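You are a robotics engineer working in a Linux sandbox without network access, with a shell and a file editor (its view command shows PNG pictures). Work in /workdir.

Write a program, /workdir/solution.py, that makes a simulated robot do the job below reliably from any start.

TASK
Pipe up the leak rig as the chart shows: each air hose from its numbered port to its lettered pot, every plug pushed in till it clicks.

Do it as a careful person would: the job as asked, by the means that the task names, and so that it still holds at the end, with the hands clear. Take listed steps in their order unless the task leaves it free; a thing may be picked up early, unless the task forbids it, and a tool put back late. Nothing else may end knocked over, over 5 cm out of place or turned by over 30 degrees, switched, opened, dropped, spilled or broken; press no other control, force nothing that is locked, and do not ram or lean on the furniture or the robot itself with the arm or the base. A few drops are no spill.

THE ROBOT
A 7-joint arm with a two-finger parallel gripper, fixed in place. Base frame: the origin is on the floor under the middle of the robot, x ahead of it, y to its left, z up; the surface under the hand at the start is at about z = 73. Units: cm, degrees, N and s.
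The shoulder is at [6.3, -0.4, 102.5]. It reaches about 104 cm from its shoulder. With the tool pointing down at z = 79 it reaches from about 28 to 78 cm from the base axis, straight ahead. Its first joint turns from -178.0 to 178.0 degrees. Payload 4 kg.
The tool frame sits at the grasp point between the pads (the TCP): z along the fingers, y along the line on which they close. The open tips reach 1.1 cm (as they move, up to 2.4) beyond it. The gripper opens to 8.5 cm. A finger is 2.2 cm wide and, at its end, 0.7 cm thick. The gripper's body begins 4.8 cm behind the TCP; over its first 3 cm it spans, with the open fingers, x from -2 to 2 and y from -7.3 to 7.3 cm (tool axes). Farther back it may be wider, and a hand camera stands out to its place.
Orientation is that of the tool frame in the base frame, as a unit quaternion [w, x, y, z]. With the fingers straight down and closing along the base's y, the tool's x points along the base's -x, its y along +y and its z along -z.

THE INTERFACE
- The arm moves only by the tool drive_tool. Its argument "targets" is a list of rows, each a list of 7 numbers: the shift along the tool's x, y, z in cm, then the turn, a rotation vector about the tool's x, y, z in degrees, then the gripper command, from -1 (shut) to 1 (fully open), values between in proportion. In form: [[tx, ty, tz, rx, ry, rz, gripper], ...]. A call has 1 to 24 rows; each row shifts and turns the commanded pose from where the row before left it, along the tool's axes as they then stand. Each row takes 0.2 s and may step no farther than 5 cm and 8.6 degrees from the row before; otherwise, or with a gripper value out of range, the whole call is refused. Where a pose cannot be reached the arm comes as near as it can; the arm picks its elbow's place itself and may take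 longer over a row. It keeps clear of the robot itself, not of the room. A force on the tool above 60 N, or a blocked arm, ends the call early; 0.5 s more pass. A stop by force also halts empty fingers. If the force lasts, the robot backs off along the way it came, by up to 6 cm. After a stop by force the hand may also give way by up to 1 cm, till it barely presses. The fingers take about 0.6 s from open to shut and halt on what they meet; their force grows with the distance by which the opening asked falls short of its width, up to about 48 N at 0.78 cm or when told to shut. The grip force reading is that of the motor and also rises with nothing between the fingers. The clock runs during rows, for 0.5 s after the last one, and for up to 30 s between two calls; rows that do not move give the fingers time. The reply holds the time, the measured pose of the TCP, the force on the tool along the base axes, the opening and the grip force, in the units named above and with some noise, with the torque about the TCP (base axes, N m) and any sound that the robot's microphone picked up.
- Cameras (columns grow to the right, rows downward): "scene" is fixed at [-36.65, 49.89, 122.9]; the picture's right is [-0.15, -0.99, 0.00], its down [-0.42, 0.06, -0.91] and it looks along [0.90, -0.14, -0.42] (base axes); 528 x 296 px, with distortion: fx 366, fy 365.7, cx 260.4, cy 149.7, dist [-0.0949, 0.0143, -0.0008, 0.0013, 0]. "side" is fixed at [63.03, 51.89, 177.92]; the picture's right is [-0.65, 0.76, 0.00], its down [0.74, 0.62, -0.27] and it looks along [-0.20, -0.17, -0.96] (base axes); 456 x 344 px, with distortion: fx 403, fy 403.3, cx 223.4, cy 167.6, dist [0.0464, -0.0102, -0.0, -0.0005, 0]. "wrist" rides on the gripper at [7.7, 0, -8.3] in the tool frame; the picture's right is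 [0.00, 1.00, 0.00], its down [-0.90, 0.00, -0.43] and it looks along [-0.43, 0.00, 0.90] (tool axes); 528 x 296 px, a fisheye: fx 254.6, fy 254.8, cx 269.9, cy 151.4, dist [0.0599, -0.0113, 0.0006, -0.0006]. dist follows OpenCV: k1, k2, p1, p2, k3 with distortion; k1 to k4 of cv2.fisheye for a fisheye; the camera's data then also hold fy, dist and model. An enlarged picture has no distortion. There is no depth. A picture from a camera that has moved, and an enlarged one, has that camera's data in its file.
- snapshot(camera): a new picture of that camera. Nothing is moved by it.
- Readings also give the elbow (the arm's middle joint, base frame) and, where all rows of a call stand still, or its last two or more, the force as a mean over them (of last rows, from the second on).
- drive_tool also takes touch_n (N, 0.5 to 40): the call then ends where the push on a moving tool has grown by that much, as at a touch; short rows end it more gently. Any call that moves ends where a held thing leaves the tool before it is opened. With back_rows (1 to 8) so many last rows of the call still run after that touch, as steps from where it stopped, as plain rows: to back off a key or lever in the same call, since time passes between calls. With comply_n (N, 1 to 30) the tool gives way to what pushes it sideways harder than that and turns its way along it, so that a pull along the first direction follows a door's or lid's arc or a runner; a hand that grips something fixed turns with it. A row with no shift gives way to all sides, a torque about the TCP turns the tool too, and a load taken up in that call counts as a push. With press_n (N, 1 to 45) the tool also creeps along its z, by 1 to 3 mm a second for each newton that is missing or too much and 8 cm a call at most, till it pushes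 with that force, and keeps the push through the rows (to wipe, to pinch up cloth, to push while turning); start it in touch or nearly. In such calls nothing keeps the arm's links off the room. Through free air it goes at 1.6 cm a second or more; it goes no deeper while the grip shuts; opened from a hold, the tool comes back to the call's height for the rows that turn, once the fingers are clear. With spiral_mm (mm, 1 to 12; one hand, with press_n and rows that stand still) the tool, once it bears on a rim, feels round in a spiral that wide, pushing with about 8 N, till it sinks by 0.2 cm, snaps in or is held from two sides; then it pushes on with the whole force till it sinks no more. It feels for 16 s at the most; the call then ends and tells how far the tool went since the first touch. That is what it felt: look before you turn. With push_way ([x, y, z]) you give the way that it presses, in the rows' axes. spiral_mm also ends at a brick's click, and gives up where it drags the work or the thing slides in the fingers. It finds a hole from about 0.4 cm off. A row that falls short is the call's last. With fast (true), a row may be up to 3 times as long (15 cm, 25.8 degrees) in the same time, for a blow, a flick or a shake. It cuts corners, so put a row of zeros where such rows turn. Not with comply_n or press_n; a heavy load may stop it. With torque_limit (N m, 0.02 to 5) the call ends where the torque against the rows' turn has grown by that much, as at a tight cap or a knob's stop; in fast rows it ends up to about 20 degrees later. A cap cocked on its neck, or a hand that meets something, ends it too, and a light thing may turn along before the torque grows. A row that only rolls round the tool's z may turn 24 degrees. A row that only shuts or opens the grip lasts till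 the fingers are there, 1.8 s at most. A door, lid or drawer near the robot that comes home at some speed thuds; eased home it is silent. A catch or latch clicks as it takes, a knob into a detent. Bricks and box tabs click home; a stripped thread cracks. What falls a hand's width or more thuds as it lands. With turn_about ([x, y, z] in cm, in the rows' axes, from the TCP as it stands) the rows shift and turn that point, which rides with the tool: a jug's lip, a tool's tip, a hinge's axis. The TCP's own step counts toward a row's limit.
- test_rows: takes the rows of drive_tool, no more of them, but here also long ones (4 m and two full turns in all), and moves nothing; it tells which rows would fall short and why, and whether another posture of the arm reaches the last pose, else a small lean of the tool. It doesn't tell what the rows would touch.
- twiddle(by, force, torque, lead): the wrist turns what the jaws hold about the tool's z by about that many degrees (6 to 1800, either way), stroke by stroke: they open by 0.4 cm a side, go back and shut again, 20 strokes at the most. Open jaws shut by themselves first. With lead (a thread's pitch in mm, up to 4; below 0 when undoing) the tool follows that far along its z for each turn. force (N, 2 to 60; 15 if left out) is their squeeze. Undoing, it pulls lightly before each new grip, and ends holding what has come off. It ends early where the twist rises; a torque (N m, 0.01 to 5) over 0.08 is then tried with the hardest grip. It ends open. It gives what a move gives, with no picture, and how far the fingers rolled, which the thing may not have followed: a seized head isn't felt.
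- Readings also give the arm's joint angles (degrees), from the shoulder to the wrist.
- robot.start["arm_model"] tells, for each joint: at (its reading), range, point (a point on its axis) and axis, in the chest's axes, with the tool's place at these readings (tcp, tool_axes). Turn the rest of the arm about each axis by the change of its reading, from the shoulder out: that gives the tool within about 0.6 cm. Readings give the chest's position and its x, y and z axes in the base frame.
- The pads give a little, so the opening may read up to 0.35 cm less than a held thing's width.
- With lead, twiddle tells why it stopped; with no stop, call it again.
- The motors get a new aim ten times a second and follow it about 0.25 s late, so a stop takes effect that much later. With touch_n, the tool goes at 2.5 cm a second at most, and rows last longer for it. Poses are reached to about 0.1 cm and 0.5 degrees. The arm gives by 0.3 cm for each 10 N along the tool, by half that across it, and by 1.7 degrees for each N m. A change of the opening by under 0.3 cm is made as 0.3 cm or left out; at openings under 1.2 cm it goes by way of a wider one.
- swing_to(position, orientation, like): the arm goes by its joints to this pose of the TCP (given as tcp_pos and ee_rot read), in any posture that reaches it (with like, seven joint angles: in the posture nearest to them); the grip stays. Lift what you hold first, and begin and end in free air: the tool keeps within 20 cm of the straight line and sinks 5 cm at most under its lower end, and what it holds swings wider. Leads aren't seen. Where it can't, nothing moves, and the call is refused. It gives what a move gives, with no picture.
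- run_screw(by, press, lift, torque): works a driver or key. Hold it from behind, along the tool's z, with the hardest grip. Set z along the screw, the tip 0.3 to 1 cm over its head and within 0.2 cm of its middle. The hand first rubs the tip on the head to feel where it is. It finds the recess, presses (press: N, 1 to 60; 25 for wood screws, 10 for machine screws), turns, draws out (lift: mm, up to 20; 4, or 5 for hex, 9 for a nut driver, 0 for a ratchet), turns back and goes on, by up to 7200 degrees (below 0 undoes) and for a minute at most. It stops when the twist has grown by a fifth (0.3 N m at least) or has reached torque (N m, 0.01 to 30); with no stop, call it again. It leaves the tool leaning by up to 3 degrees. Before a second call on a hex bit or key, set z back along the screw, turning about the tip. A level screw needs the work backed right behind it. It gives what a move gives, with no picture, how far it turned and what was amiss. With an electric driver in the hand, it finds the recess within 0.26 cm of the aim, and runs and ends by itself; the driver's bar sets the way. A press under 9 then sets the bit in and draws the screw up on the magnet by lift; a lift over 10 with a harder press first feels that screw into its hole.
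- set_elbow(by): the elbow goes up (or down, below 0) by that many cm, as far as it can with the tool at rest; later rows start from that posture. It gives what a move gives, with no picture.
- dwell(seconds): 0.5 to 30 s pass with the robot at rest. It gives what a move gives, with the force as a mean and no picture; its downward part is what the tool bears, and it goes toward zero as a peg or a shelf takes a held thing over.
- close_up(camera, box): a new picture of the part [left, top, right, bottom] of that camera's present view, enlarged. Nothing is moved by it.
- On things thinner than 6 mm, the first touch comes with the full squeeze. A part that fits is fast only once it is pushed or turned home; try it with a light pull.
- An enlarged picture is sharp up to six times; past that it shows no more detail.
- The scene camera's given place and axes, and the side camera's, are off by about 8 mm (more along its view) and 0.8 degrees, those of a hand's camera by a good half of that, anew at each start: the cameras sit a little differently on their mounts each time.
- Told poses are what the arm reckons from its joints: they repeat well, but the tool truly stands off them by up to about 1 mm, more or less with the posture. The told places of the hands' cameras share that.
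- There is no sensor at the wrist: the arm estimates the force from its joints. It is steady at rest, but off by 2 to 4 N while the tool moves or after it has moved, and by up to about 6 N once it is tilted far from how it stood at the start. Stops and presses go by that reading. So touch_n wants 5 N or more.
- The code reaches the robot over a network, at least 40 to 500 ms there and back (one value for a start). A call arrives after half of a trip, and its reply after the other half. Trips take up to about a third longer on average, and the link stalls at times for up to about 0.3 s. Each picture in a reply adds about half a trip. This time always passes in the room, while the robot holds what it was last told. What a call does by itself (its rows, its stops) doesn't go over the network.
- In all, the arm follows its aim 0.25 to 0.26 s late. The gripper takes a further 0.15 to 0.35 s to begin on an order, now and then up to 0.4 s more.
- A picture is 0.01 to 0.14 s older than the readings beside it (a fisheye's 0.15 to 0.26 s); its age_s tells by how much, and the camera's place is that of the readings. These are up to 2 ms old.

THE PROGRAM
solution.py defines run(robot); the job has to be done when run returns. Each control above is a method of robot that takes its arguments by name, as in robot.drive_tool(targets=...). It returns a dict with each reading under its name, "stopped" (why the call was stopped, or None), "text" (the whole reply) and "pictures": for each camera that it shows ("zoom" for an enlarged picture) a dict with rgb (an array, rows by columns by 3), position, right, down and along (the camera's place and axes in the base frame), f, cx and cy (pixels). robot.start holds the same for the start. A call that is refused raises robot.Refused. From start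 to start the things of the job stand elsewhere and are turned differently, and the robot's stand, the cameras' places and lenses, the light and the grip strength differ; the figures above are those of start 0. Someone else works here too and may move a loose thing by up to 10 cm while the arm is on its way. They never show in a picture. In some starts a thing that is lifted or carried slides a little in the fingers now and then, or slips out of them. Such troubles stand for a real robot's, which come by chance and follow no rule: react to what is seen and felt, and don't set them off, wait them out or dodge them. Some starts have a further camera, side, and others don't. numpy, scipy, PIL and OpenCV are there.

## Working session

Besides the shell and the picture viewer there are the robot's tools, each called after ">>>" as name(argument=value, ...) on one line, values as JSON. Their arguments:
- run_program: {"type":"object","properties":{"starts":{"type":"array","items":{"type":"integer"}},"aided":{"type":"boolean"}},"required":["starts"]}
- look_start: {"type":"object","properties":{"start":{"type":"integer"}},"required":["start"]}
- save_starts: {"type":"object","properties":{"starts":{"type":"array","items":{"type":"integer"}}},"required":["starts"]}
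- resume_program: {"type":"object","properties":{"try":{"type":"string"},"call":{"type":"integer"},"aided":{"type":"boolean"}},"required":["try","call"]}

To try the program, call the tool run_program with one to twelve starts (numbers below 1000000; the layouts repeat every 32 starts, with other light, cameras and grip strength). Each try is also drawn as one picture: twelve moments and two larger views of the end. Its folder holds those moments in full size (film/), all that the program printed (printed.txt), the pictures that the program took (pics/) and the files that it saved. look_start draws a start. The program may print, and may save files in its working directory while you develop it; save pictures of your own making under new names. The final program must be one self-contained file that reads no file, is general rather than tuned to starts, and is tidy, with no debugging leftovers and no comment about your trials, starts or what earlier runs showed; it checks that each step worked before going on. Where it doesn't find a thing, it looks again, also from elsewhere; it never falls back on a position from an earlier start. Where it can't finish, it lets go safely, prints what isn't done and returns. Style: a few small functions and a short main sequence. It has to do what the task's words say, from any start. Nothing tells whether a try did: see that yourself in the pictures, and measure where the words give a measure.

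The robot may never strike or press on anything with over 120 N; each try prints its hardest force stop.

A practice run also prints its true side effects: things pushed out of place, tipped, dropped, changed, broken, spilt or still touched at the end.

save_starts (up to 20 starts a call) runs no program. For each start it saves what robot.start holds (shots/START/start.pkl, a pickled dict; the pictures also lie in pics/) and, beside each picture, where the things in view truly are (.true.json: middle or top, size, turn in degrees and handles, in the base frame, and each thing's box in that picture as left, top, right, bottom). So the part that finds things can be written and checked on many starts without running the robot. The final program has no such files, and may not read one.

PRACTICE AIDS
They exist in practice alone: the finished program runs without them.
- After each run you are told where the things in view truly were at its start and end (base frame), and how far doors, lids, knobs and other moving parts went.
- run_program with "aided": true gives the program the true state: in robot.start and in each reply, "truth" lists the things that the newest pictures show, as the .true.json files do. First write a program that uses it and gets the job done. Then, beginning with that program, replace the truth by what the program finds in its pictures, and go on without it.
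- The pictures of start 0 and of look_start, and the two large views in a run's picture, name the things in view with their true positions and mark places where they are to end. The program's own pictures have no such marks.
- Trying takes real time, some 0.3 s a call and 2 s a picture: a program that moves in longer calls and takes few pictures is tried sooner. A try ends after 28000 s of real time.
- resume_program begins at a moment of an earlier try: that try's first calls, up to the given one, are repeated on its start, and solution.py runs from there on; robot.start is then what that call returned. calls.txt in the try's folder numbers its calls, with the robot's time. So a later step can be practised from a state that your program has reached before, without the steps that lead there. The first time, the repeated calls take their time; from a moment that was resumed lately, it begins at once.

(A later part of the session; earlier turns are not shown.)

View /workdir/runs/026_start2/film.png

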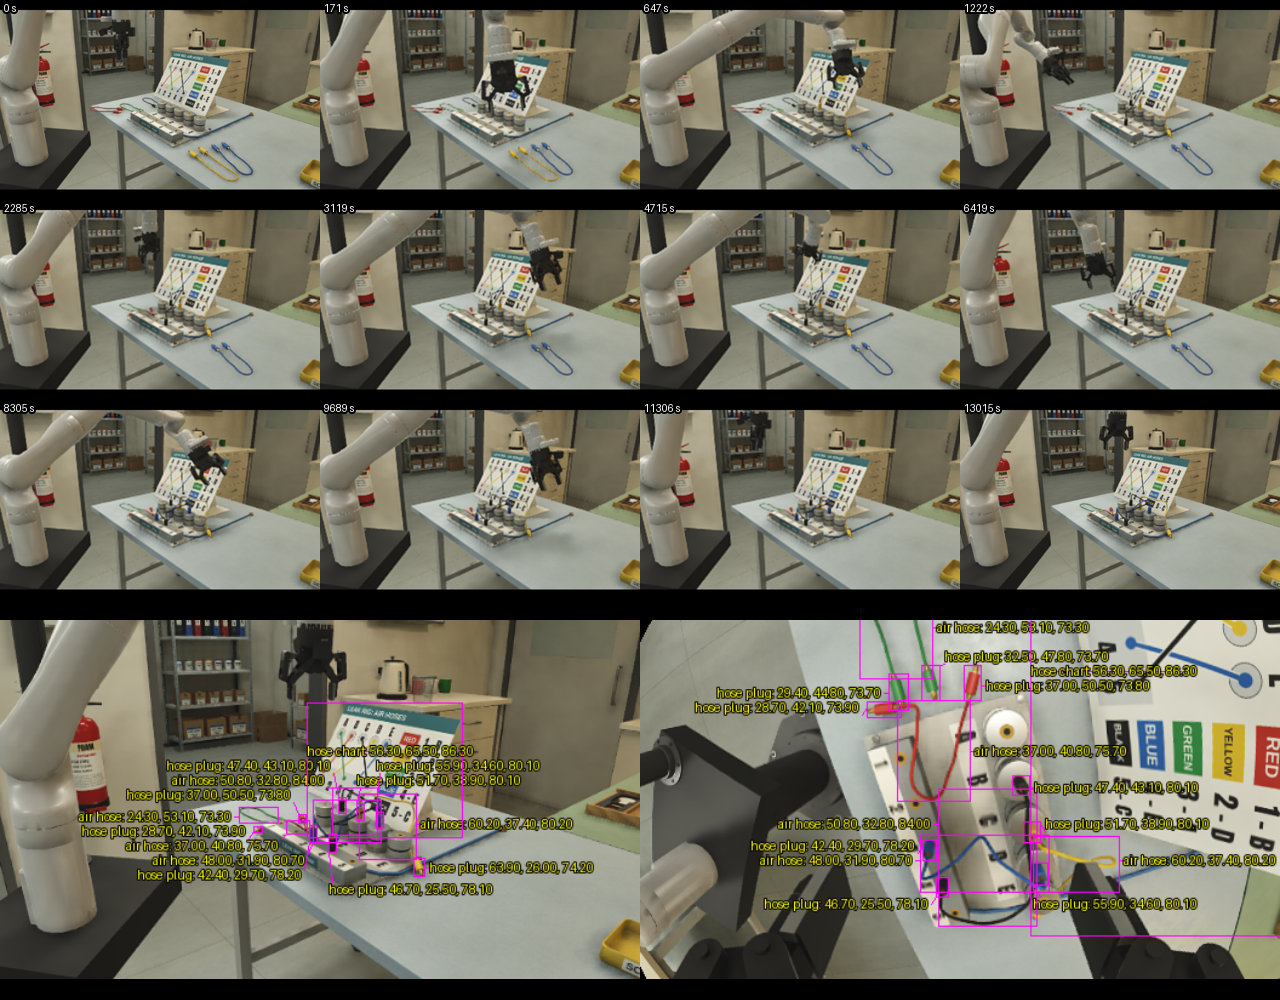

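```bash
cd /workdir && wc -l src/*.py && cat src/a_base.py src/b_arm.py
```

```text
  254 src/a_base.py
  177 src/b_arm.py
  441 src/c_see.py
  156 src/d_plan.py
  281 src/e_act.py
   18 src/t_e1.py
   12 src/t_e2.py
    8 src/t_film.py
    3 src/t_one.py
    1 src/t_p.py
    1 src/t_res.py
   33 src/t_survey.py
   74 src/z_dbg.py
 1459 total
"""Pipe up the leak rig as its chart shows, using the wrist camera.  Units: cm, degrees, N."""
from collections import namedtuple
from contextlib import suppress
from functools import cached_property
from itertools import product

import cv2
import numpy as np
from scipy.optimize import least_squares
from scipy.sparse.csgraph import connected_components
from scipy.spatial import ConvexHull, cKDTree
from scipy.spatial.transform import Rotation

UP = np.array([0.0, 0.0, 1.0])
COLOURS = ("red", "yellow", "green", "blue", "black")

# The rig, in its own frame: origin on the table under port 3, x along the ports, y toward the pots.
SOCKETS = {name: np.array([6.0 * (i - 2), y, z])
           for names, y, z in (("12345", 0.0, 4.05), ("ABCDE", 13.0, 6.05)) for i, name in enumerate(names)}
# Its solid parts stand on the table: x, y, half length, half width, rounding, height.
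RIG_PARTS = [(0, 6, 15.7, 10.9, 0, 0.8), (0, -1, 14, 2.8, 0, 4.05), (14.7, 5, 1.2, 3, 0.4, 2.6),
             *[(x, y, 0, 0, 0.7, 1.4) for x in (-14.5, 14.5) for y in (-3.8, 15.8)],
             *[(*SOCKETS[pot][:2], 0, 0, 2.5, 6.05) for pot in "ABCDE"]]

# The chart's board, in its own frame: origin at the middle of its foot, x along it, y up its slope.
CHART_LEAN, CHART_HALF, CHART_TOP, CHART_DEPTH = 30.0, 21.0, 30.6, 19.3
CHART_DOTS = {name: (-17.6 + 4.825 * i, y)
              for names, y in (("12345", 8.2), ("ABCDE", 20.6)) for i, name in enumerate(names)}

# A plug, along its axis from its middle toward its nose.
TIP, FRONT, BACK, TAIL = 2.3, 1.1, -1.6, -2.3
BARREL_RADIUS, NOSE_RADIUS = 0.75, 0.33
SEATED_HEIGHT = 4.4   # over its socket, with the stiff foot of its hose

CAMERA_AT, CAMERA_TILT = np.array([7.7, 0.0, -8.3]), 25.5
FULL_OPENING = 8.5
FINGER_CORNERS = np.array([[-1.1, 0, 2.35], [1.1, 0, 2.35]])   # when shut on a plug

Plug = namedtuple("Plug", "colour centre axis quality")
Hold = namedtuple("Hold", "centre axis")   # a plug's pose in the tool frame
Grasp = namedtuple("Grasp", "plug hold opening out tool q cost")
Insertion = namedtuple("Insertion", "lean q cost")


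class Trouble(Exception):
    """A step did not work."""


# ---------------------------------------------------------------- geometry

def norm(v):
    return np.linalg.norm(v, axis=-1)


def unit(v):
    return v / np.maximum(norm(v), 1e-9)[..., None]


def across(v, axis):
    """The part of v at right angles to a unit axis."""
    return v - axis * np.sum(v * axis, axis=-1, keepdims=True)


def frame(z, x):
    """Axes (as columns) with the given z, and x as near to the given one as can be."""
    z = unit(z)
    z, x = np.broadcast_arrays(z, unit(across(x, z)))
    return np.stack([x, np.cross(z, x), z], axis=-1)


def heading(degrees):
    angle = np.radians(degrees)
    return np.stack([np.cos(angle), np.sin(angle), np.zeros_like(angle)], axis=-1)


def bearing(v):
    return np.degrees(np.arctan2(v[..., 1], v[..., 0]))


def turn(rotvec):
    """The rotation matrix of a rotation vector in degrees."""
    return Rotation.from_rotvec(rotvec, degrees=True).as_matrix()


def turn_between(start, goal):
    """The rotation vector, in degrees about the axes of start, that leads to goal."""
    return Rotation.from_matrix(start.T @ goal).as_rotvec(degrees=True)


def grid(*ranges):
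    """All combinations of the given values, one to a row."""
    return np.stack(np.meshgrid(*ranges, indexing="ij"), axis=-1).reshape(-1, len(ranges)).astype(float)


def hand_spheres(opening):
    """The hand as spheres (x, y, z, radius) in the tool frame."""
    y = opening / 2
    half = [*[(x, y + 0.33, z, 0.33) for x in (-0.78, 0, 0.78) for z in (2.02, 1.2, 0.4, -0.4, -1.1)],
            *[(x, y + 0.85, z, 0.5) for x in (-0.6, 0.6) for z in (1.3, 0.3, -0.7)],
            *[(x, y + out, -2.3, 1.0) for x in (-0.4, 0.4) for out in (1.0, 2.1)],
            (0, y / 2 + 1.3, -4.7, 1.7), (0, y / 2 + 3.4, -4.7, 1.7), (0, 1.6, -7.0, 2.0), (0, 4.7, -7.3, 2.0),
            (0, 2.3, -10, 2.3), (-4.2, 0.6, -9.7, 1.5), (-4.2, 0.6, -11.3, 1.5), (5.6, 2.6, -15.5, 2.4)]
    middle = [(8.2, 0, -10, 2.0), (6, 0, -12.5, 1.6), (0, 0, -12.5, 3.9), (0, 0, -17, 4.4),
              (0, 0, -22, 4.6), (0, 0, -27, 5.0), (0, 0, -31, 5.5)]
    return np.vstack([half, np.array(half) * [1, -1, 1, 1], middle])


class Chain:
    """The arm's kinematics, for many postures at once."""

    SWIVELS = (-70, -50, -30, -15, 0, 15, 30, 50, 70)

    def __init__(self, start):
        model, chest = start["arm_model"], np.array(start["chest axes"]).T
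        self.rest = np.array(model["at"])
        self.low, self.high = np.array(model["range"]).T
        self.points = np.array(model["point"]) @ chest.T + start["chest position"]
        self.axes = unit(np.array(model["axis"]) @ chest.T)
        self.tcp = chest @ model["tcp"] + start["chest position"]
        self.tool = chest @ np.array(model["tool_axes"]).T
        tcp, self.upright_tool, joints, axes = (value[0] for value in self.forward(np.zeros((1, 7))))
        self.shoulder = np.append(joints[0, :2], joints[1, 2])
        self.upper, self.fore, self.hand = np.diff([*joints[1::2, 2], tcp[2]])
        self.signs = np.sign(axes.sum(axis=1))

    def forward(self, q):
        """The TCP, the tool's axes, and each joint's point and axis."""
        rotation, shift, joints, axes = np.tile(np.eye(3), (len(q), 1, 1)), 0.0, [], []
        for angle, point, axis in zip((q - self.rest).T, self.points, self.axes):
            joints.append(rotation @ point + shift)
            axes.append(rotation @ axis)
            rotation = rotation @ turn(np.outer(angle, axis))
            shift = joints[-1] - rotation @ point
        return rotation @ self.tcp + shift, rotation @ self.tool, np.stack(joints, 1), np.stack(axes, 1)

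    def rough_postures(self, tcp, tool, swivel, flip):
        """The closed-form solution for an arm without sideways offsets."""
        reach = tcp - self.hand * tool[..., 2] - self.shoulder
        length, along = norm(reach), unit(reach)
        cosine = (self.upper ** 2 + length ** 2 - self.fore ** 2) / (2 * self.upper * length)
        cosine = np.clip(cosine, -0.999, 0.999)[:, None]
        out = np.einsum("nij,nj->ni", turn(along * swivel[:, None]), unit(across(UP, along)))
        upper = frame(along * cosine + out * np.sqrt(1 - cosine ** 2), -out)
        fore = np.einsum("nij,ni->nj", upper, reach) - self.upper * UP
        bend = np.degrees(np.arctan2(fore[:, 0], fore[:, 2]))
        wrist = (upper @ turn(np.outer(bend, [0, 1, 0]))).transpose(0, 2, 1) @ tool @ self.upright_tool.T

        def angles(m, mirrored):
            sign = np.where(mirrored, -1.0, 1.0)
            return np.degrees([np.arctan2(sign * m[:, 1, 2], sign * m[:, 0, 2]),
                               sign * np.arccos(np.clip(m[:, 2, 2], -1, 1)),
                               np.arctan2(sign * m[:, 2, 1], -sign * m[:, 2, 0])]).T
        backward = np.sum(upper[:, :2, 2] * along[:, :2], axis=1) < 0
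        return np.column_stack([angles(upper, backward), bend, angles(wrist, flip)]) * self.signs

    def refine(self, q, tcp, tool, point=np.zeros(3), pull=0.0, steps=4):
        """Newton steps that bring a point of the tool to a place, and the error that is left.

        With a pull, the joints stay near to where they began and the tool's direction gives way."""
        start, scale = q, 5 if pull else 30
        for _ in range(steps):
            at, axes_at, joints, axes = self.forward(q)
            at = at + axes_at @ point
            rotation = Rotation.from_matrix(tool @ axes_at.transpose(0, 2, 1)).as_rotvec()
            error = np.hstack([(tcp - at) / scale, rotation])
            jacobian = np.concatenate([np.cross(axes, at[:, None] - joints) / scale, axes], axis=2)
            gram = jacobian @ jacobian.transpose(0, 2, 1) + (pull + 1e-3) * np.eye(7)
            step = np.linalg.solve(gram, jacobian @ error[..., None] - pull * np.radians(q - start)[..., None])
            q = np.clip(q + np.degrees(step[..., 0]).clip(-12, 12), self.low + 3, self.high - 3)
        return q, norm(tcp - at) + (0 if pull else 30 * norm(rotation))

    def stretch(self, tcp, tool):
        """How far the wrist is from the shoulder, as a share of the arm's length."""
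        return norm(tcp - self.hand * tool[..., 2] - self.shoulder) / (self.upper + self.fore)

    def within_reach(self, tcp, tool):
        """The place nearest to this one for which the arm need not be quite straight."""
        reach = tcp - self.hand * tool[..., 2] - self.shoulder
        return tcp - reach * max(0, 1 - 0.975 / self.stretch(tcp, tool))

    def postures(self, tcp, tool):
        """Postures that reach the poses: the pose's index, the joint angles and how awkward they are."""
        index, swivel, flip = grid(range(len(tcp)), self.SWIVELS, (0, 1)).T
        index = index.astype(int)
        tcp, tool = tcp[index], tool[index]
        q = self.rough_postures(tcp, tool, swivel, flip > 0)
        q, error = self.refine(q, tcp, tool)
        room = np.minimum(q - self.low, self.high - q)
        room[:, 3] = np.minimum(q[:, 3] - 12, room[:, 3])
        awkward = (np.sum(np.clip(1 - room / 25, 0, 1) ** 2, axis=1) * 3 + (swivel / 70) ** 2
                   + np.clip(1 - np.abs(q[:, 5]) / 25, 0, 1) + np.clip(np.abs(q[:, 4]) / 60 - 1.5, 0, 2))
        good = (error < 0.1) & (room.min(axis=1) > 4)
        return index[good], q[good], awkward[good]


# ---------------------------------------------------------------- what stands on the table

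class Bench:
    """What is known of the rig, the chart and the hoses."""

    def __init__(self, table):
        self.origin, self.axes = UP * table, np.eye(3)
        self.found = False
        self.chart = None       # origin and axes of the board
        self.seated = {}        # socket name -> colour
        self.hoses = {}         # colour -> points seen on that hose
        self.last_seen = {}     # colour -> where a loose plug of it was
        self.edges = None       # half planes round the part of the table that is known

    def world(self, points):
        return np.asarray(points, float) @ self.axes.T + self.origin

    def local(self, points):
        return (points - self.origin) @ self.axes

    def socket(self, name):
        return self.world(SOCKETS[name])

    def inland(self, points):
        """How far the points are within the part of the table that is known."""
        return -(points[..., :2] @ self.edges[:, :2].T + self.edges[:, 2]).max(axis=-1)

    def distance(self, points, table=True):
        """How far the points are from the table, the rig, the seated plugs and the chart."""
        x, y, z = np.moveaxis(self.local(points).astype(np.float32), -1, 0)
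        nearest = z if table else np.inf
        plugs = [(*SOCKETS[name][:2], 0, 0, BARREL_RADIUS, SOCKETS[name][2] + SEATED_HEIGHT) for name in self.seated]
        for px, py, half_x, half_y, rounding, top in (RIG_PARTS if self.found else []) + plugs:
            out_x, out_y = np.abs(x - px) - half_x, np.abs(y - py) - half_y
            side = np.hypot(out_x.clip(0), out_y.clip(0)) + np.maximum(out_x, out_y).clip(None, 0) - rounding
            gap = np.hypot(side.clip(0), (z - top).clip(0)) + np.maximum(side, z - top).clip(None, 0)
            nearest = np.minimum(nearest, gap)
        top = CHART_TOP * np.cos(np.radians(CHART_LEAN))
        if self.chart is None:
            return np.minimum(nearest, z - top)
        offset, axes = points - self.chart[0], self.chart[1]
        behind = offset @ np.cross(UP, axes[:, 0])
        faces = [offset @ axes[:, 2], np.abs(offset @ axes[:, 0]) - CHART_HALF, z - top, behind - CHART_DEPTH]
        return np.minimum(nearest, np.max(faces, axis=0) - 0.7)

    def brushing(self, centres, radii, soft):
        """How deep the spheres reach into the soft points, summed over the last axis."""
        if not len(soft):
            return np.zeros(centres.shape[:-2])
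        gap = cKDTree(soft).query(centres, distance_upper_bound=radii.max() + 1)[0]
        return np.clip(radii - gap, 0, 1.5).sum(axis=-1)

    def soft(self, without=None):
        return np.vstack([np.empty((0, 3)), *[points for colour, points in self.hoses.items() if colour != without]])


def placed(spheres, tcp, tool):
    """The centres of tool-frame spheres at each of the poses."""
    return spheres[:, :3] @ np.swapaxes(tool, -1, -2) + tcp[..., None, :]


# ---------------------------------------------------------------- moving

class Arm:
    """Moves the robot, and keeps the pose and the opening last asked of it."""

    def __init__(self, robot, bench):
        self.robot, self.bench, self.chain = robot, bench, Chain(robot.start)
        self.opening = min(robot.start["grip_width"], FULL_OPENING)
        self.camera_error = np.zeros(6)
        self.heard, self.trail = "", []
        self.take(robot.start)
        self.aim = self.tcp, self.tool

    def take(self, reply):
        self.reply = reply
        self.tcp, self.q = np.array(reply["tcp_pos"]), np.array(reply["joint angles"])
        self.tool = Rotation.from_quat(np.roll(reply["ee_rot"], -1)).as_matrix()
        self.force = np.array(reply.get("mean force", reply["force"]))
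        self.width = reply["grip_width"]
        self.heard += str(reply.get("heard", ""))

    def line(self, tcp, tool=None, opening=None, still=0, **options):
        """Go straight to a pose; tell whether nothing stopped the move."""
        start, start_tool = self.aim
        tool = start_tool if tool is None else tool
        self.opening = self.opening if opening is None else opening
        rotation, grip = turn_between(start_tool, tool), self.opening / FULL_OPENING * 2 - 1
        count = int(max(norm(tcp - start) / 1.5, norm(rotation) / 6)) + 1
        rows = [[*(tcp - start) @ start_tool @ turn(rotation * i / count) / count, *rotation / count, grip]
                for i in range(count)] + [[0, 0, 0, 0, 0, 0, grip]] * still
        for first in range(0, len(rows), 24):
            self.take(self.robot.drive_tool(targets=np.array(rows[first:first + 24], float).tolist(), **options))
            if self.reply["stopped"] or "out of reach" in self.reply["text"]:
                self.aim = self.tcp, self.tool
                return False
        self.aim = tcp, tool
        return True

    def grip(self, opening):
        self.line(self.aim[0], opening=opening, still=2)

    def swing(self, q, splits=3):
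        """Go straight through joint space, in hops short enough for the robot to keep to that way."""
        count = int(np.abs(q - self.q).max() / 60) + 1
        hops = np.linspace(self.q, q, count + 1)[1:]
        if self.room(hops).min() < -0.3:
            raise Trouble("the arm would touch something on its way")
        for hop, tcp, tool in zip(hops, *self.chain.forward(hops)[:2]):
            orientation = np.roll(Rotation.from_matrix(tool).as_quat(), 1)
            try:
                self.take(self.robot.swing_to(position=tcp.tolist(), orientation=orientation.tolist(),
                                              like=hop.tolist()))
            except self.robot.Refused as refusal:
                if not splits:
                    raise Trouble(f"the arm can't swing there: {refusal}") from refusal
                self.swing((self.q + hop) / 2, splits - 1)
                self.swing(hop, splits - 1)
            self.aim = (self.tcp, self.tool) if self.reply["stopped"] else (tcp, tool)
            if self.reply["stopped"]:
                raise Trouble(f"a swing was stopped: {self.reply['stopped']}")

    def spheres(self, q):
        """The hand and the forearm as spheres: their centres in each posture, and their radii."""
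        tcp, tool, joints, _ = self.chain.forward(q)
        hand = hand_spheres(max(self.opening, self.width))
        part = np.linspace(0, 0.8, 5)[:, None]
        forearm = joints[:, None, 3] * (1 - part) + joints[:, None, 5] * part
        return np.concatenate([placed(hand, tcp, tool), forearm], axis=1), np.append(hand[:, 3], [6.0] * len(part))

    def room(self, q, part=slice(None)):
        """How far the hand and the forearm, or a part of their spheres, are from solid things."""
        centres, radii = self.spheres(q)
        return (self.bench.distance(centres[:, part]) - radii[part]).min(axis=1)

    def hazard(self, q, margin):
        """A cost for coming within the margin of solid things, and a lesser one for hoses."""
        centres, radii = self.spheres(q)
        lack = np.clip(margin - (self.bench.distance(centres) - radii).min(axis=1), 0, None)
        return 20 * lack + 0.3 * self.bench.brushing(centres, radii + margin, self.bench.soft())

    def effort(self, q, start=None):
        return norm((q - (self.q if start is None else start)) * [1.5, 1.5, 1, 1, 0.8, 0.8, 0.6]) / 100

    def travel(self, q):
        """Go to a posture through free air, by a detour if the straight way is not clear."""
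        def cost(vias):
            path = np.concatenate([np.linspace(self.q, vias, 14)[1:], np.linspace(vias, q, 14)[1:-1]])
            return self.hazard(path.reshape(-1, 7), 2.0).reshape(len(path), -1)
        vias = (self.q + q)[None] / 2
        allowed = self.hazard(np.array([self.q, q]), 2.0).max() + 0.2
        if cost(vias).max() > allowed:
            scatter = np.random.default_rng(0).normal(size=(200, 7)) * np.linspace(8, 40, 200)[:, None]
            vias = np.clip(vias + scatter, self.chain.low + 10, self.chain.high - 10)
            hazards = cost(vias)
            best = np.argmin(hazards.sum(axis=0) + self.effort(vias) + self.effort(vias, q))
            if hazards[:, best].max() > allowed + 20:
                raise Trouble("no clear way for the arm")
            self.swing(vias[best])
        self.swing(q)

    def best_posture(self, tcp, tool, costs=0.0, margin=2.0):
        """Of several poses, the index of the easiest one to go to, its posture and its cost; or None."""
        tcp, tool = np.reshape(tcp, (-1, 3)), np.reshape(tool, (-1, 3, 3))
        index, q, awkward = self.chain.postures(tcp, tool)
        if not len(q):
            return None
        hazard = self.hazard(q, margin) if margin else 100.0 * (self.room(q, slice(-8, None)) < 1)
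        total = np.broadcast_to(costs, len(tcp))[index] + awkward + self.effort(q) + hazard
        total[hazard > 20] = np.inf
        best = np.argmin(total)
        return (index[best], q[best], total[best]) if np.isfinite(total[best]) else None

    def carry(self, hold, places, shares, goal):
        """Take the held plug through the places while the posture turns, by those shares, into the goal."""
        nearer = unit((self.chain.shoulder - places[-1]) * [1, 1, 0])
        knots = np.arange(len(places) + 1)
        steps = np.linspace(0, len(places), 4 * len(places) + 1)
        start = self.tcp + self.tool @ hold.centre
        path = np.array([np.interp(steps, knots, line) for line in np.vstack([start, places]).T]).T
        blend = self.q + np.outer(np.interp(steps, knots, [0, *shares]), goal - self.q)
        bulge = np.minimum(np.minimum(steps, steps[::-1]), 1)[:, None]
        for shift in (0 * UP, 3 * nearer + 2 * UP, 7 * nearer + 4 * UP, 12 * nearer + 5 * UP):
            q, miss = self.chain.refine(blend, path + shift * bulge, self.chain.forward(blend)[1], hold.centre, 0.1, 20)
            if self.room(q[1:-1]).min() > 0.4 and miss.max() < 2:
                break
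        else:
            raise Trouble("no clear way to carry the plug")
        note("  carry shift", shift, "jump", np.abs(np.diff(q, axis=0)).max().round())
        q[-1], at_rest = goal, self.force
        for i in range(1, len(q)):
            if i % 2 == 0 or np.abs(q[i + 1] - self.q).max() > 35:
                self.trail.append(self.q)
                self.swing(q[i])
                if self.width < BARREL_RADIUS:
                    raise Trouble("the plug slipped out of the fingers")
                if norm(self.force - at_rest) > 16:
                    raise Trouble("the hose caught on something")

    def picture(self, box):
        self.take(self.robot.dwell(seconds=0.7))
        zoom = self.robot.close_up(camera="wrist", box=[float(edge) for edge in box])["pictures"]["zoom"]
        return View(zoom, self.tcp, self.tool, self.width).corrected(self.camera_error)

    def picture_at(self, point, field):
        """A picture of the field (a radius) round a point near the fingers."""
        lens = self.robot.start["pictures"]["wrist"]
        local = ((point - self.tcp) @ self.tool - CAMERA_AT) @ turn([0, -CAMERA_TILT, 0])
        middle = [lens["cx"], lens["cy"]] + lens["f"] * np.arctan2([local[1], -local[0]], local[2])
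        half = lens["f"] * np.arctan2(field, norm(local))
        middle = np.clip(middle, half, np.array(lens["rgb"].shape[1::-1]) - half - 1)
        return self.picture([*(middle - half), *(middle + half)])

    def look(self, target, direction, distance, field, roll=None):
        """A picture of the field (a radius) round the target, from about that direction; or None."""
        swerves = np.vstack([np.zeros(3), heading(np.arange(0, 360, 60)) * 0.2])
        choice = grid(np.arange(0, 360, 30), range(len(swerves)), (0, 7, 14))
        along = unit(unit(direction) + swerves[choice[:, 1].astype(int)])
        tool = frame(along, heading(choice[:, 0])) @ turn([0, CAMERA_TILT, 0])
        tcp = target - along * (distance + choice[:, 2:]) - tool @ CAMERA_AT
        costs = 2.0 * (choice[:, 1] > 0) + choice[:, 2] / 4
        if roll is not None:
            costs = costs + 4 * (1 - heading(choice[:, 0]) @ heading(roll))
        for _ in range(3):
            best = self.best_posture(tcp, tool, costs, margin=3.0)
            if best is None:
                break
            try:
                self.travel(best[1])
            except Trouble:
                costs[np.abs(choice[:, 0] - choice[best[0], 0]) < 45] = np.inf
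                continue
            lens = self.robot.start["pictures"]["wrist"]
            half = min(135, lens["f"] * np.arctan2(field, distance + choice[best[0], 2]))
            return self.picture([lens["cx"] - half, lens["cy"] - half, lens["cx"] + half, lens["cy"] + half])
        return None
```

```bash
cd /workdir && cat src/c_see.py
```

```text
# ---------------------------------------------------------------- seeing

class View:
    """An enlarged picture of the wrist camera, with the tool's pose when it was taken."""

    def __init__(self, picture, tcp, tool, opening):
        self.rgb = picture["rgb"].astype(np.float32)
        self.f, self.centre = picture["f"], np.array([picture["cx"], picture["cy"]])
        self.tcp, self.tool, self.opening = tcp, tool, opening
        self.told = np.array(picture["position"]), frame(np.array(picture["along"]), np.array(picture["right"]))
        self.position, self.axes = self.told

    def corrected(self, error):
        """Allow for the way the camera sits on its mount: a shift and a turn in the tool frame."""
        self.position = self.told[0] + self.tool @ error[:3]
        self.axes = turn(self.tool @ error[3:]) @ self.told[1]
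        return self

    def project(self, points):
        local = (points - self.position) @ self.axes
        return local[..., :2] / np.maximum(local[..., 2:], 0.1) * self.f + self.centre

    def ray(self, pixels):
        flat = (pixels - self.centre) / self.f
        return unit(np.concatenate([flat, np.ones_like(flat[..., :1])], axis=-1) @ self.axes.T)

    def on_level(self, pixels, height):
        ray = self.ray(pixels)
        return self.position + ray * (height - self.position[2]) / ray[..., 2:]

    def scale(self, points):
        """Pixels to a cm at these points."""
        return self.f / np.maximum((points - self.position) @ self.axes[:, 2], 0.1)

    def sample(self, image, points, outside=0.0):
        """The image's values where the points show."""
        x, y = np.moveaxis(np.rint(self.project(points)).astype(int), -1, 0)
        inside = (x >= 0) & (y >= 0) & (x < image.shape[1]) & (y < image.shape[0])
        values = image[y * inside, x * inside].astype(np.float32)
        values[~inside] = outside
        return values

    @cached_property
    def balanced(self):
        """The picture relative to its paler half, which takes out brightness and colour cast."""
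        pixels = self.rgb[::4, ::4].reshape(-1, 3)
        lowest = pixels.min(axis=1)
        return cv2.GaussianBlur(self.rgb, (0, 0), 0.6) / np.median(pixels[lowest >= np.percentile(lowest, 60)], axis=0)

    @cached_property
    def paint(self):
        """For each hose colour, for brass and for teal: how far each pixel has it, from 0 to 1."""
        red, green, blue = np.moveaxis(self.balanced + 0.04, -1, 0)
        brass = ramp(red / blue, 1.2, 1.6) * ramp(green / blue, 1.15, 1.4) * ramp(red / green, 0.9, 1.05)
        most, least = self.balanced.max(axis=-1), self.balanced.min(axis=-1)
        return {"red": ramp(red / green, 1.35, 1.85) * ramp(green / blue, 1.7, 1.4),
                "yellow": brass, "brass": brass,
                "green": ramp(green / red, 1.1, 1.45) * ramp(green / blue, 1.08, 1.35),
                "blue": ramp(blue / red, 1.15, 1.55) * ramp(blue / green, 1.08, 1.28),
                "black": ramp(most, 0.68, 0.45) * ramp(most - least, 0.17, 0.1),
                "teal": ramp(green / red, 1.25, 1.5) * ramp(blue / green, 1.35, 1.25) * ramp(blue / green, 0.9, 1.0)}

    @cached_property
    def clear(self):
        """1 where the fingers don't hide the scene."""
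        mask, spheres = np.ones(self.rgb.shape[:2], np.uint8), hand_spheres(self.opening)
        for side in (-1, 1):
            finger = spheres[(spheres[:, 1] * side > 0) & (spheres[:, 2] > -3)]
            corners = (finger[:, None, :3] + grid(*[(-1, 1)] * 3) * finger[:, None, 3:]).reshape(-1, 3)
            corners[:, 2] = np.minimum(corners[:, 2], 2.5 - 1.1 * (self.opening / FULL_OPENING) ** 3)
            pixels = self.project(corners @ self.tool.T + self.tcp).clip(-3000, 3000)
            cv2.fillConvexPoly(mask, cv2.convexHull(pixels.astype(np.int32)), 0)
        return mask


def ramp(value, low, high):
    return np.clip((value - low) / (high - low), 0, 1)


def rings(view):
    """The pixels of the holes that have a brass ring round them."""
    red, green, blue = np.moveaxis(view.rgb + 4, -1, 0)
    brass = (np.minimum(red, green * 1.15) - blue) / red
    found = []
    for level in np.median(brass) + np.array([0.25, 0.33, 0.41]):
        contours, links = cv2.findContours((brass > level).astype(np.uint8), cv2.RETR_CCOMP, cv2.CHAIN_APPROX_NONE)
        for contour in (c for i, c in enumerate(contours) if links[0, i, 3] < 0 and len(c) >= 14):
            (x, y), size, _ = cv2.fitEllipse(contour)
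            if min(size) < max(5, max(size) / 1.7) or cv2.contourArea(contour) < 0.7 * size[0] * size[1]:
                continue
            rows, columns = np.ogrid[:red.shape[0], :red.shape[1]]
            rows, columns = np.nonzero(np.hypot(columns - x, rows - y) < 0.37 * max(size))
            values = red[rows, columns]
            bright = np.percentile(values, 85)
            dark = np.clip(0.8 * bright - values, 0, 0.3 * bright)
            if dark.sum() > 0.03 * bright * len(values):
                hole = np.array([columns @ dark, rows @ dark]) / dark.sum()
                if norm(hole - (x, y)) < 0.12 * max(size) and all(norm(hole - other) > 4 for other in found):
                    found.append(hole)
    return np.reshape(found, (-1, 2))


def match_rig(view, table):
    """The rig's origin and bearing from the pattern of its rings in one picture, or None."""
    model, holes = np.array(list(SOCKETS.values())), rings(view)
    if len(holes) < 7:
        return None
    levels = view.on_level(holes[:, None], table + model[:, 2:])
    best = (6.0, None)
    for i, j, k in product(range(len(holes)), range(len(holes)), (0, 1, 2, 5, 6, 7)):
        step = levels[j, k + 2] - levels[i, k]
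        if abs(norm(step) - 12) < 0.8:
            axes = frame(UP, step)
            origin = (levels[i, k] + levels[j, k + 2]) / 2 - axes @ model[k + 1]
            misses = norm(levels - (model @ axes.T + origin)).min(axis=0)
            score = np.clip(1 - (misses / 1.5) ** 2, 0, 1).sum() + 0.5 * unit(origin * [1, 1, 0]) @ axes[:, 1]
            if score > best[0]:
                best = (score, (origin, axes))
    return best[1]


def find_rig(arm, bench):
    """Look down from high up, first where the hand is and then farther round."""
    first = bearing(arm.tcp)
    for radius, offset in product((58, 45, 70), (0, 28, -28, 56, -56, 84, -84)):
        spot = heading(first + offset) * radius + UP * bench.origin[2]
        view = arm.look(spot, 0.2 * unit(spot * [1, 1, 0]) - UP, 50, 32)
        match = view and match_rig(view, bench.origin[2])
        if match:
            (bench.origin, bench.axes), bench.found = match, True
            return
    raise Trouble("the rig was not found")


def measure_rig(arm, bench):
    """Fit the rig's pose, and the camera's error, to the rings seen from several sides."""
    model, sightings = np.array(list(SOCKETS.values())), []
    for x, y, distance, roll in ((0, 0.1, 34, 90), (0.5, 0.1, 32, 0), (0, 0.6, 30, 90), (-0.5, 0.1, 32, 180),
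                                 (0, 0, 28, 220), (0, 0.3, 38, -30), (0, -0.2, 28, 10)):
        view = arm.look(bench.world([0, 6.5, 5]), bench.axes @ [x, y, -1], distance, 17,
                        roll + bearing(bench.axes[:, 0]))
        for hole in rings(view) if view else []:
            misses = norm(view.project(bench.world(model)) - hole) / view.scale(bench.world(model))
            if misses.min() < 2.2:
                sightings.append((view, model[misses.argmin()], hole))
    if len(sightings) < 25:
        raise Trouble("too few of the rig's sockets were seen")

    def errors(x):
        rows = []
        for view, socket, hole in sightings:
            point = frame(UP, heading(x[3])) @ socket + x[:3]
            rows.append((view.corrected(x[4:]).project(point) - hole) / view.scale(point))
        return np.append(rows, x[4:] * 0.02)
    fit = least_squares(errors, [*bench.origin, bearing(bench.axes[:, 0]), *np.zeros(6)], loss="soft_l1", f_scale=0.03)
    bench.origin, bench.axes, arm.camera_error = fit.x[:3], frame(UP, heading(fit.x[3])), fit.x[4:]
    note("rig", fit.x.round(3), len(sightings), np.median(np.abs(fit.fun)), np.abs(fit.fun).max())
    if np.median(np.abs(fit.fun)) > 0.06:
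        raise Trouble("the sockets seen don't fit the rig")


def board_axes(bearings):
    along = heading(bearings)
    lean = np.radians(CHART_LEAN)
    return frame(np.cross(along, UP) * np.cos(lean) + UP * np.sin(lean), along)


def match_chart(view, bench):
    """The pose of the board that fits its teal header, white face and ten dots best, and how well."""
    teal, pale = view.paint["teal"], ramp(view.balanced.min(axis=-1), 0.5, 0.75)
    span = np.linspace(-20.3, 20.3, 9)
    marks = [(teal, grid(span, (27.4, 30.0)), 1), (1 - teal, grid(span, (26.2, 31.3)), 0.5),
             (1 - teal, grid((-21.7, 21.7), (27.6, 29.8)), 0.5), (pale, grid(span, (1.6, 26.2)), 0.7),
             (1 - pale, np.array(list(CHART_DOTS.values())), 1)]
    best = np.append(bench.world([0, 32, 0])[:2], bearing(bench.axes[:, 0]))
    for reach, step, swivel, blur in ((36, 2, 44, 5), (3, 0.5, 6, 2), (0.8, 0.2, 1.6, 1)):
        shifts = np.arange(-reach, reach + step / 2, step)
        poses = best + grid(shifts, shifts, np.arange(-swivel, swivel + step, 2 * step))
        origins, axes = np.insert(poses[:, :2], 2, bench.origin[2], axis=1), board_axes(poses[:, 2])
        score = 0
        for image, spots, weight in marks:
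            points = spots @ axes[..., :2].transpose(0, 2, 1) + origins[:, None]
            shown = view.sample(view.clear, points)
            values = view.sample(cv2.GaussianBlur(image, (0, 0), blur), points) * shown
            score += weight * values.sum(axis=1) / (0.8 * shown.sum(axis=1) + 0.2 * len(spots))
        best = poses[score.argmax()]
    return (origins[score.argmax()], axes[score.argmax()]), score.max() / sum(mark[2] for mark in marks)


def read_dots(view, chart):
    """For each colour the port and the pot that its line joins, or None if the dots aren't plain."""
    dots = chart[0] + np.array(list(CHART_DOTS.values())) @ chart[1][:, :2].T
    around = dots[:, None] + grid(*[(-0.3, 0, 0.3)] * 2) @ chart[1][:, :2].T
    shares = np.array([view.sample(view.paint[colour] * view.clear, around).mean(axis=1) for colour in COLOURS])
    ends = [[name for name, best, share in zip(CHART_DOTS, shares.argmax(axis=0), row) if best == i and share > 0.5]
            for i, row in enumerate(shares)]
    if all(len(pair) == 2 and pair[0].isdigit() and pair[1].isalpha() for pair in ends):
        return dict(zip(COLOURS, ends))
    return None


def find_chart(arm, bench):
    """Look behind the rig for the chart's board."""
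    for x, slope in product((-5, -30, 20), (0.7, 1.1)):
        view = arm.look(bench.world([x, 36, 12]), bench.axes @ [0, 1, -slope], 58, 38, bearing(bench.axes[:, 1]))
        chart, score = match_chart(view, bench) if view else (None, 0)
        if score > 0.75:
            bench.chart = chart
            return
    raise Trouble("the chart was not found")


def read_chart(arm, bench):
    """Which port and pot each hose joins."""
    for distance, slope, side in ((52, 0.3, 0), (46, 0.6, 0), (52, 0.3, 0.4), (52, 0.3, -0.4), (60, 0.8, 0)):
        origin, axes = bench.chart
        view = arm.look(origin + axes @ [-2, 15, 0], axes @ [side, 0, -1] - slope * UP, distance, 28, bearing(axes[:, 1]))
        chart, score = match_chart(view, bench) if view else (None, 0)
        routes = score > 0.8 and read_dots(view, chart)
        if routes:
            bench.chart = chart
            return routes
    raise Trouble("the chart could not be read")


def silhouette(origin, rays, centre, axis, blur):
    """How far each ray meets a plug's colour and its brass; centre and axis may hold several poses."""
    offset, cosine = centre - origin, axis @ rays.T
    sine = np.sqrt(np.clip(1 - cosine ** 2, 1e-3, 1))
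    aside = np.abs(np.cross(axis, offset) @ rays.T) / sine
    along = (cosine * (offset @ rays.T) - np.sum(axis * offset, axis=-1, keepdims=True)) / sine

    def part(start, end, radius):
        rim = np.sqrt(np.clip(radius ** 2 - aside ** 2, 0, None)) * np.abs(cosine)
        inside = np.minimum(radius - aside, rim + np.minimum(end * sine - along, along - start * sine))
        return ramp(inside, -blur, blur)
    barrel = np.maximum(part(BACK + 0.08, FRONT, BARREL_RADIUS), part(BACK, FRONT, 0.62))
    nose = np.maximum(part(FRONT, TIP - 0.12, NOSE_RADIUS), part(FRONT, TIP, 0.24))
    tail = np.maximum(part(TAIL + 0.33, BACK, 0.37), part(TAIL, BACK, 0.31))
    hose, away = part(TAIL - 2.2, TAIL, 0.22), cosine > 0
    brass = np.maximum(np.minimum(nose, 1 - barrel * away), np.minimum(tail, 1 - np.where(away, hose, barrel)))
    return np.minimum(barrel + nose + tail + hose, 1) - brass, brass


class Patch:
    """The pixels round a plug in one view."""

    def __init__(self, view, colour, spacing, centre, axis=None):
        steps = np.arange(-4, 4, spacing)
        flat = grid(steps, steps)
        if axis is not None:
            shown = axis @ view.axes[:, :2]
            flat = flat[(norm(across(flat, unit(shown))) < 1.5) & (flat @ unit(shown) > TAIL * norm(shown) - 1)]
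        points = centre + flat[norm(flat) < 4] @ view.axes[:, :2].T
        points = points[view.sample(view.clear, points) > 0]
        self.origin, self.rays, self.area = view.position, view.ray(np.rint(view.project(points))), spacing ** 2
        blur = spacing * view.scale(centre) / 2
        self.seen = [view.sample(cv2.GaussianBlur(view.paint[name], (0, 0), blur), points) for name in (colour, "brass")]
        self.blur, self.like_brass = spacing * 1.1, colour == "yellow"

    def expected(self, centre, axis):
        colour, brass = silhouette(self.origin, self.rays, centre, axis, self.blur)
        return (colour + brass,) * 2 if self.like_brass else (colour, brass)

    def errors(self, centre, axis):
        return np.concatenate([(expected - seen) * weight for expected, seen, weight
                               in zip(self.expected(centre, axis), self.seen, (1.0, 1.5))], axis=-1)

    def agreement(self, centre, axis):
        """Areas seen and expected: of the colour, of the brass, and of a bare margin round the plug."""
        colour, brass = silhouette(self.origin, self.rays, centre, axis, 0.02)
        margin = (sum(silhouette(self.origin, self.rays, centre, axis, 0.5)) > 0) & (colour + brass == 0)
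        return np.array([[colour @ self.seen[0], brass @ self.seen[1], margin @ (1 - self.seen[0])],
                         [colour.sum(), brass.sum(), margin.sum()]]) * self.area


def quality(patches, centre, axis):
    """From 0 to 1: how well a plug at this pose shows in the patches."""
    seen, expected = sum(patch.agreement(centre, axis) for patch in patches)
    return np.prod(ramp(seen / (expected + 0.05), np.array([0.45, 0.1, 0.1]), np.array([0.93, 0.7, 0.85])))


def fit_plug(views, plug, stiffness=0.1, spacings=(0.16, 0.07), nod=0.1):
    """Move a plug's pose till its outline fits the views.

    The stiffness holds it to where it was; nod does that for its tilt toward the first camera."""
    sideways = frame(plug.axis, np.cross(plug.axis, plug.centre - views[0].position))[:, :2]
    x, weights = np.zeros(5), np.array([stiffness] * 4 + [nod])

    def pose(x):
        return plug.centre + x[:3], unit(plug.axis + sideways @ x[3:] / 2)
    for spacing in spacings:
        patches = [Patch(view, plug.colour, spacing, *pose(x)) for view in views]
        x = least_squares(lambda x: np.concatenate([*[p.errors(*pose(x)) * spacing for p in patches], x * weights]),
                          x, max_nfev=15, ftol=1e-4).x
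    return Plug(plug.colour, *pose(x), quality(patches, *pose(x)))


def plug_at(views, colour, middle):
    """The plug whose barrel has its middle about here."""
    axes = np.vstack([heading(np.arange(0, 360, 12 / np.cos(tilt))) * np.cos(tilt) + UP * np.sin(tilt)
                      for tilt in np.radians([-84, -66, -48, -30, -14, 0, 20, 45])])
    centres = middle - axes * (FRONT + BACK) / 2
    cost = sum(np.sum(Patch(view, colour, 0.3, middle).errors(centres, axes) ** 2, axis=1) for view in views)
    best = fit_plug(views, Plug(colour, centres[cost.argmin()], axes[cost.argmin()], 0), spacings=(0.16,))
    return fit_plug(views, best) if best.quality > 0.1 else best


def depths(view, colour, pixels_per_cm):
    """For each pixel: how far it lies inside (above 0) or outside the slim things of that colour."""
    mask = ((view.paint[colour] > 0.5) & (view.clear > 0)).astype(np.uint8)
    size = int(3.8 * pixels_per_cm) | 1
    mask -= cv2.morphologyEx(mask, cv2.MORPH_OPEN, np.ones((size, size), np.uint8))
    mask = cv2.morphologyEx(mask, cv2.MORPH_CLOSE, np.ones((3, 3), np.uint8))
    return cv2.distanceTransform(mask, cv2.DIST_L2, 5) - cv2.distanceTransform(1 - mask, cv2.DIST_L2, 5)


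def can_be(bench, plug):
    """Whether a plug could be there: clear of solid things, or standing in a free socket."""
    tip = plug.centre + TIP * plug.axis
    standing = plug.axis[2] < -0.9 and any(norm(tip - bench.socket(name) + 0.6 * UP) < 0.9
                                           for name in SOCKETS if name not in bench.seated)
    return standing or np.all(bench.distance(plug.centre + np.outer([BACK, FRONT, TIP], plug.axis)) > [0.4, 0.4, -0.3])


def plugs_among(views, bench, colour, cores):
    """The plugs that explain the points at which the views show something thick."""
    fits = []
    while len(cores) and len(fits) < 12:
        middle = cores[cKDTree(cores).query_ball_point(cores, 0.9, return_length=True).argmax()]
        plug = plug_at(views, colour, middle)
        fits.append(plug._replace(quality=plug.quality * can_be(bench, plug)))
        taken = norm(cores - middle) < 0.8
        if fits[-1].quality > 0.8:
            taken |= (norm(across(cores - plug.centre, plug.axis)) < 1.0) & (norm(cores - plug.centre) < 2.6)
        cores = cores[~taken]
    plugs = []
    for plug in sorted(fits, key=lambda fit: -fit.quality):
        if plug.quality > 0.4 and all(norm(plug.centre - other.centre) > 1.3 for other in plugs):
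            plugs.append(plug)
    return plugs[:2]


def hose_points(bench, colour, points):
    """Those points that lie on the table or, for a hose that is plugged in, hang together as a piece of it."""
    keep = points[:, 2] < bench.origin[2] + 2
    if colour in bench.seated.values() and len(points):
        tree = cKDTree(points)
        labels = connected_components(tree.sparse_distance_matrix(tree, 0.75))[1]
        keep |= np.bincount(labels)[labels] > 80
    return points[keep & (bench.distance(points) > 0.15)]


def read_scene(views, bench, spot, field, wanted):
    """The loose plugs of the wanted colours round the spot; the bench learns where all hoses run."""
    steps = np.arange(-field, field, 0.4)
    voxels = grid(steps, steps, np.arange(0.3, 22 if bench.seated else 9, 0.4))
    voxels = voxels[norm(voxels[:, :2]) < field] + [*spot[:2], bench.origin[2]]
    visible = np.array([view.sample(view.clear, voxels) > 0 for view in views])
    voxels, visible = voxels[visible.sum(axis=0) >= 2], visible[:, visible.sum(axis=0) >= 2]
    depth = np.array([view.sample(np.dstack([depths(view, colour, view.scale(spot)) for colour in COLOURS]), voxels).T
                      / view.scale(voxels) for view in views])
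    plugs = []
    for colour, inside in zip(COLOURS, depth.transpose(1, 0, 2)):
        near = voxels[np.all(visible & (inside > -0.15), axis=0)]
        known = bench.hoses.get(colour, np.empty((0, 3)))
        unseen = ~np.all([view.sample(view.clear, known) for view in views], axis=0)
        bench.hoses[colour] = np.vstack([known[unseen | (norm((known - spot)[:, :2]) > field)],
                                         hose_points(bench, colour, near)])
        if colour in wanted:
            thick = np.where(visible, ramp(inside, 0.25, 0.55), 0.4)
            cores = voxels[(thick.mean(axis=0) > 0.6) & (np.sort(thick, axis=0)[-2] > 0.6)]
            plugs += plugs_among(views, bench, colour, cores[bench.distance(cores) > 0.4])
    return plugs


def views_of(arm, spot, field, swivel=0):
    """Three pictures of the field (a radius) round a spot, from different sides; or none."""
    away, views = bearing(spot - arm.chain.shoulder) + swivel, []
    if arm.opening < FULL_OPENING:
        arm.grip(FULL_OPENING)
    for angle, tilt in ((0, 0.55), (105, 0.35), (-105, 0.35), (60, 0.7), (-60, 0.7)):
        view = arm.look(spot, heading(away + angle) * tilt - UP, max(28, 1.8 * field), field)
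        views += [view] if view else []
        if len(views) == 3:
            return views
    return []


def scan(arm, bench, spot, field, wanted, swivel=0):
    """Look at a spot and return the loose plugs of the wanted colours."""
    views = views_of(arm, spot, field, swivel)
    plugs = read_scene(views, bench, spot, field, wanted) if views else []
    bench.last_seen.update({plug.colour: plug.centre for plug in reversed(plugs)})
    return plugs


def survey(arm, bench):
    """Look either side of the rig for the hoses; where they lie, there is table."""
    for side in (-1, 1):
        scan(arm, bench, bench.world([side * 29, 7, 0]), 22, COLOURS)
    low = bench.soft()[bench.soft()[:, 2] < bench.origin[2] + 1]
    lying = low[cKDTree(low).query_ball_point(low, 1.0, return_length=True) > 4] if len(low) else low
    plate = bench.world(grid((-15.7, 15.7), (-4.9, 16.9), (0,)))
    bench.edges = ConvexHull(np.vstack([plate, bench.chart[0], lying])[:, :2]).equations


def find_plugs(arm, bench, colour, anchor):
    """The loose plugs of a hose: first where it was last seen, then all round the rig."""
    last = bench.last_seen.get(colour, bench.origin)
    middle = (2 * last + bench.socket(anchor)) / 3 + 2 * UP if anchor else last
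    around = bench.world([(0, 6, 2), (-29, 7, 0), (29, 7, 0), (0, 26, 0), (30, 28, 0), (-30, 28, 0), (50, 8, 0)])
    places = [(middle, 18 if anchor else 13, 0), (middle, 22, 50)]
    for spot, field, swivel in places + [(spot, 20, -30) for spot in around[np.argsort(norm(around - last))]]:
        plugs = scan(arm, bench, spot, field, [colour], swivel)
        if plugs:
            return plugs
    raise Trouble(f"no loose {colour} plug was found")


def sits_home(views, bench, socket):
    """Whether the views show the plug standing right down on this socket."""
    home = Plug(bench.seated[socket], bench.socket(socket) + FRONT * UP, -UP, 0)
    seen = fit_plug(views, home, stiffness=1.0, nod=1.0)
    note("  home", socket, (seen.centre - home.centre) @ bench.axes, seen.axis @ bench.axes, seen.quality.round(2))
    return seen.quality > 0.05 and norm(seen.centre - home.centre) < 0.3


def inspect_rig(arm, bench):
    """See how the hoses now run over the rig, and strike off any plug that is not home in two looks."""
    spot = bench.world([0, 6.5, 9])
    views = views_of(arm, spot, 19)
    for socket in [name for name in bench.seated if not (views and sits_home(views, bench, name))]:
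        closer = views_of(arm, bench.socket(socket) + 2 * UP, 8, swivel=40)
        if closer and not sits_home(closer, bench, socket):
            print(f"the plug is not home in socket {socket}")
            bench.last_seen[bench.seated.pop(socket)] = bench.socket(socket)
    if views:
        read_scene(views, bench, spot, 19, [])
```

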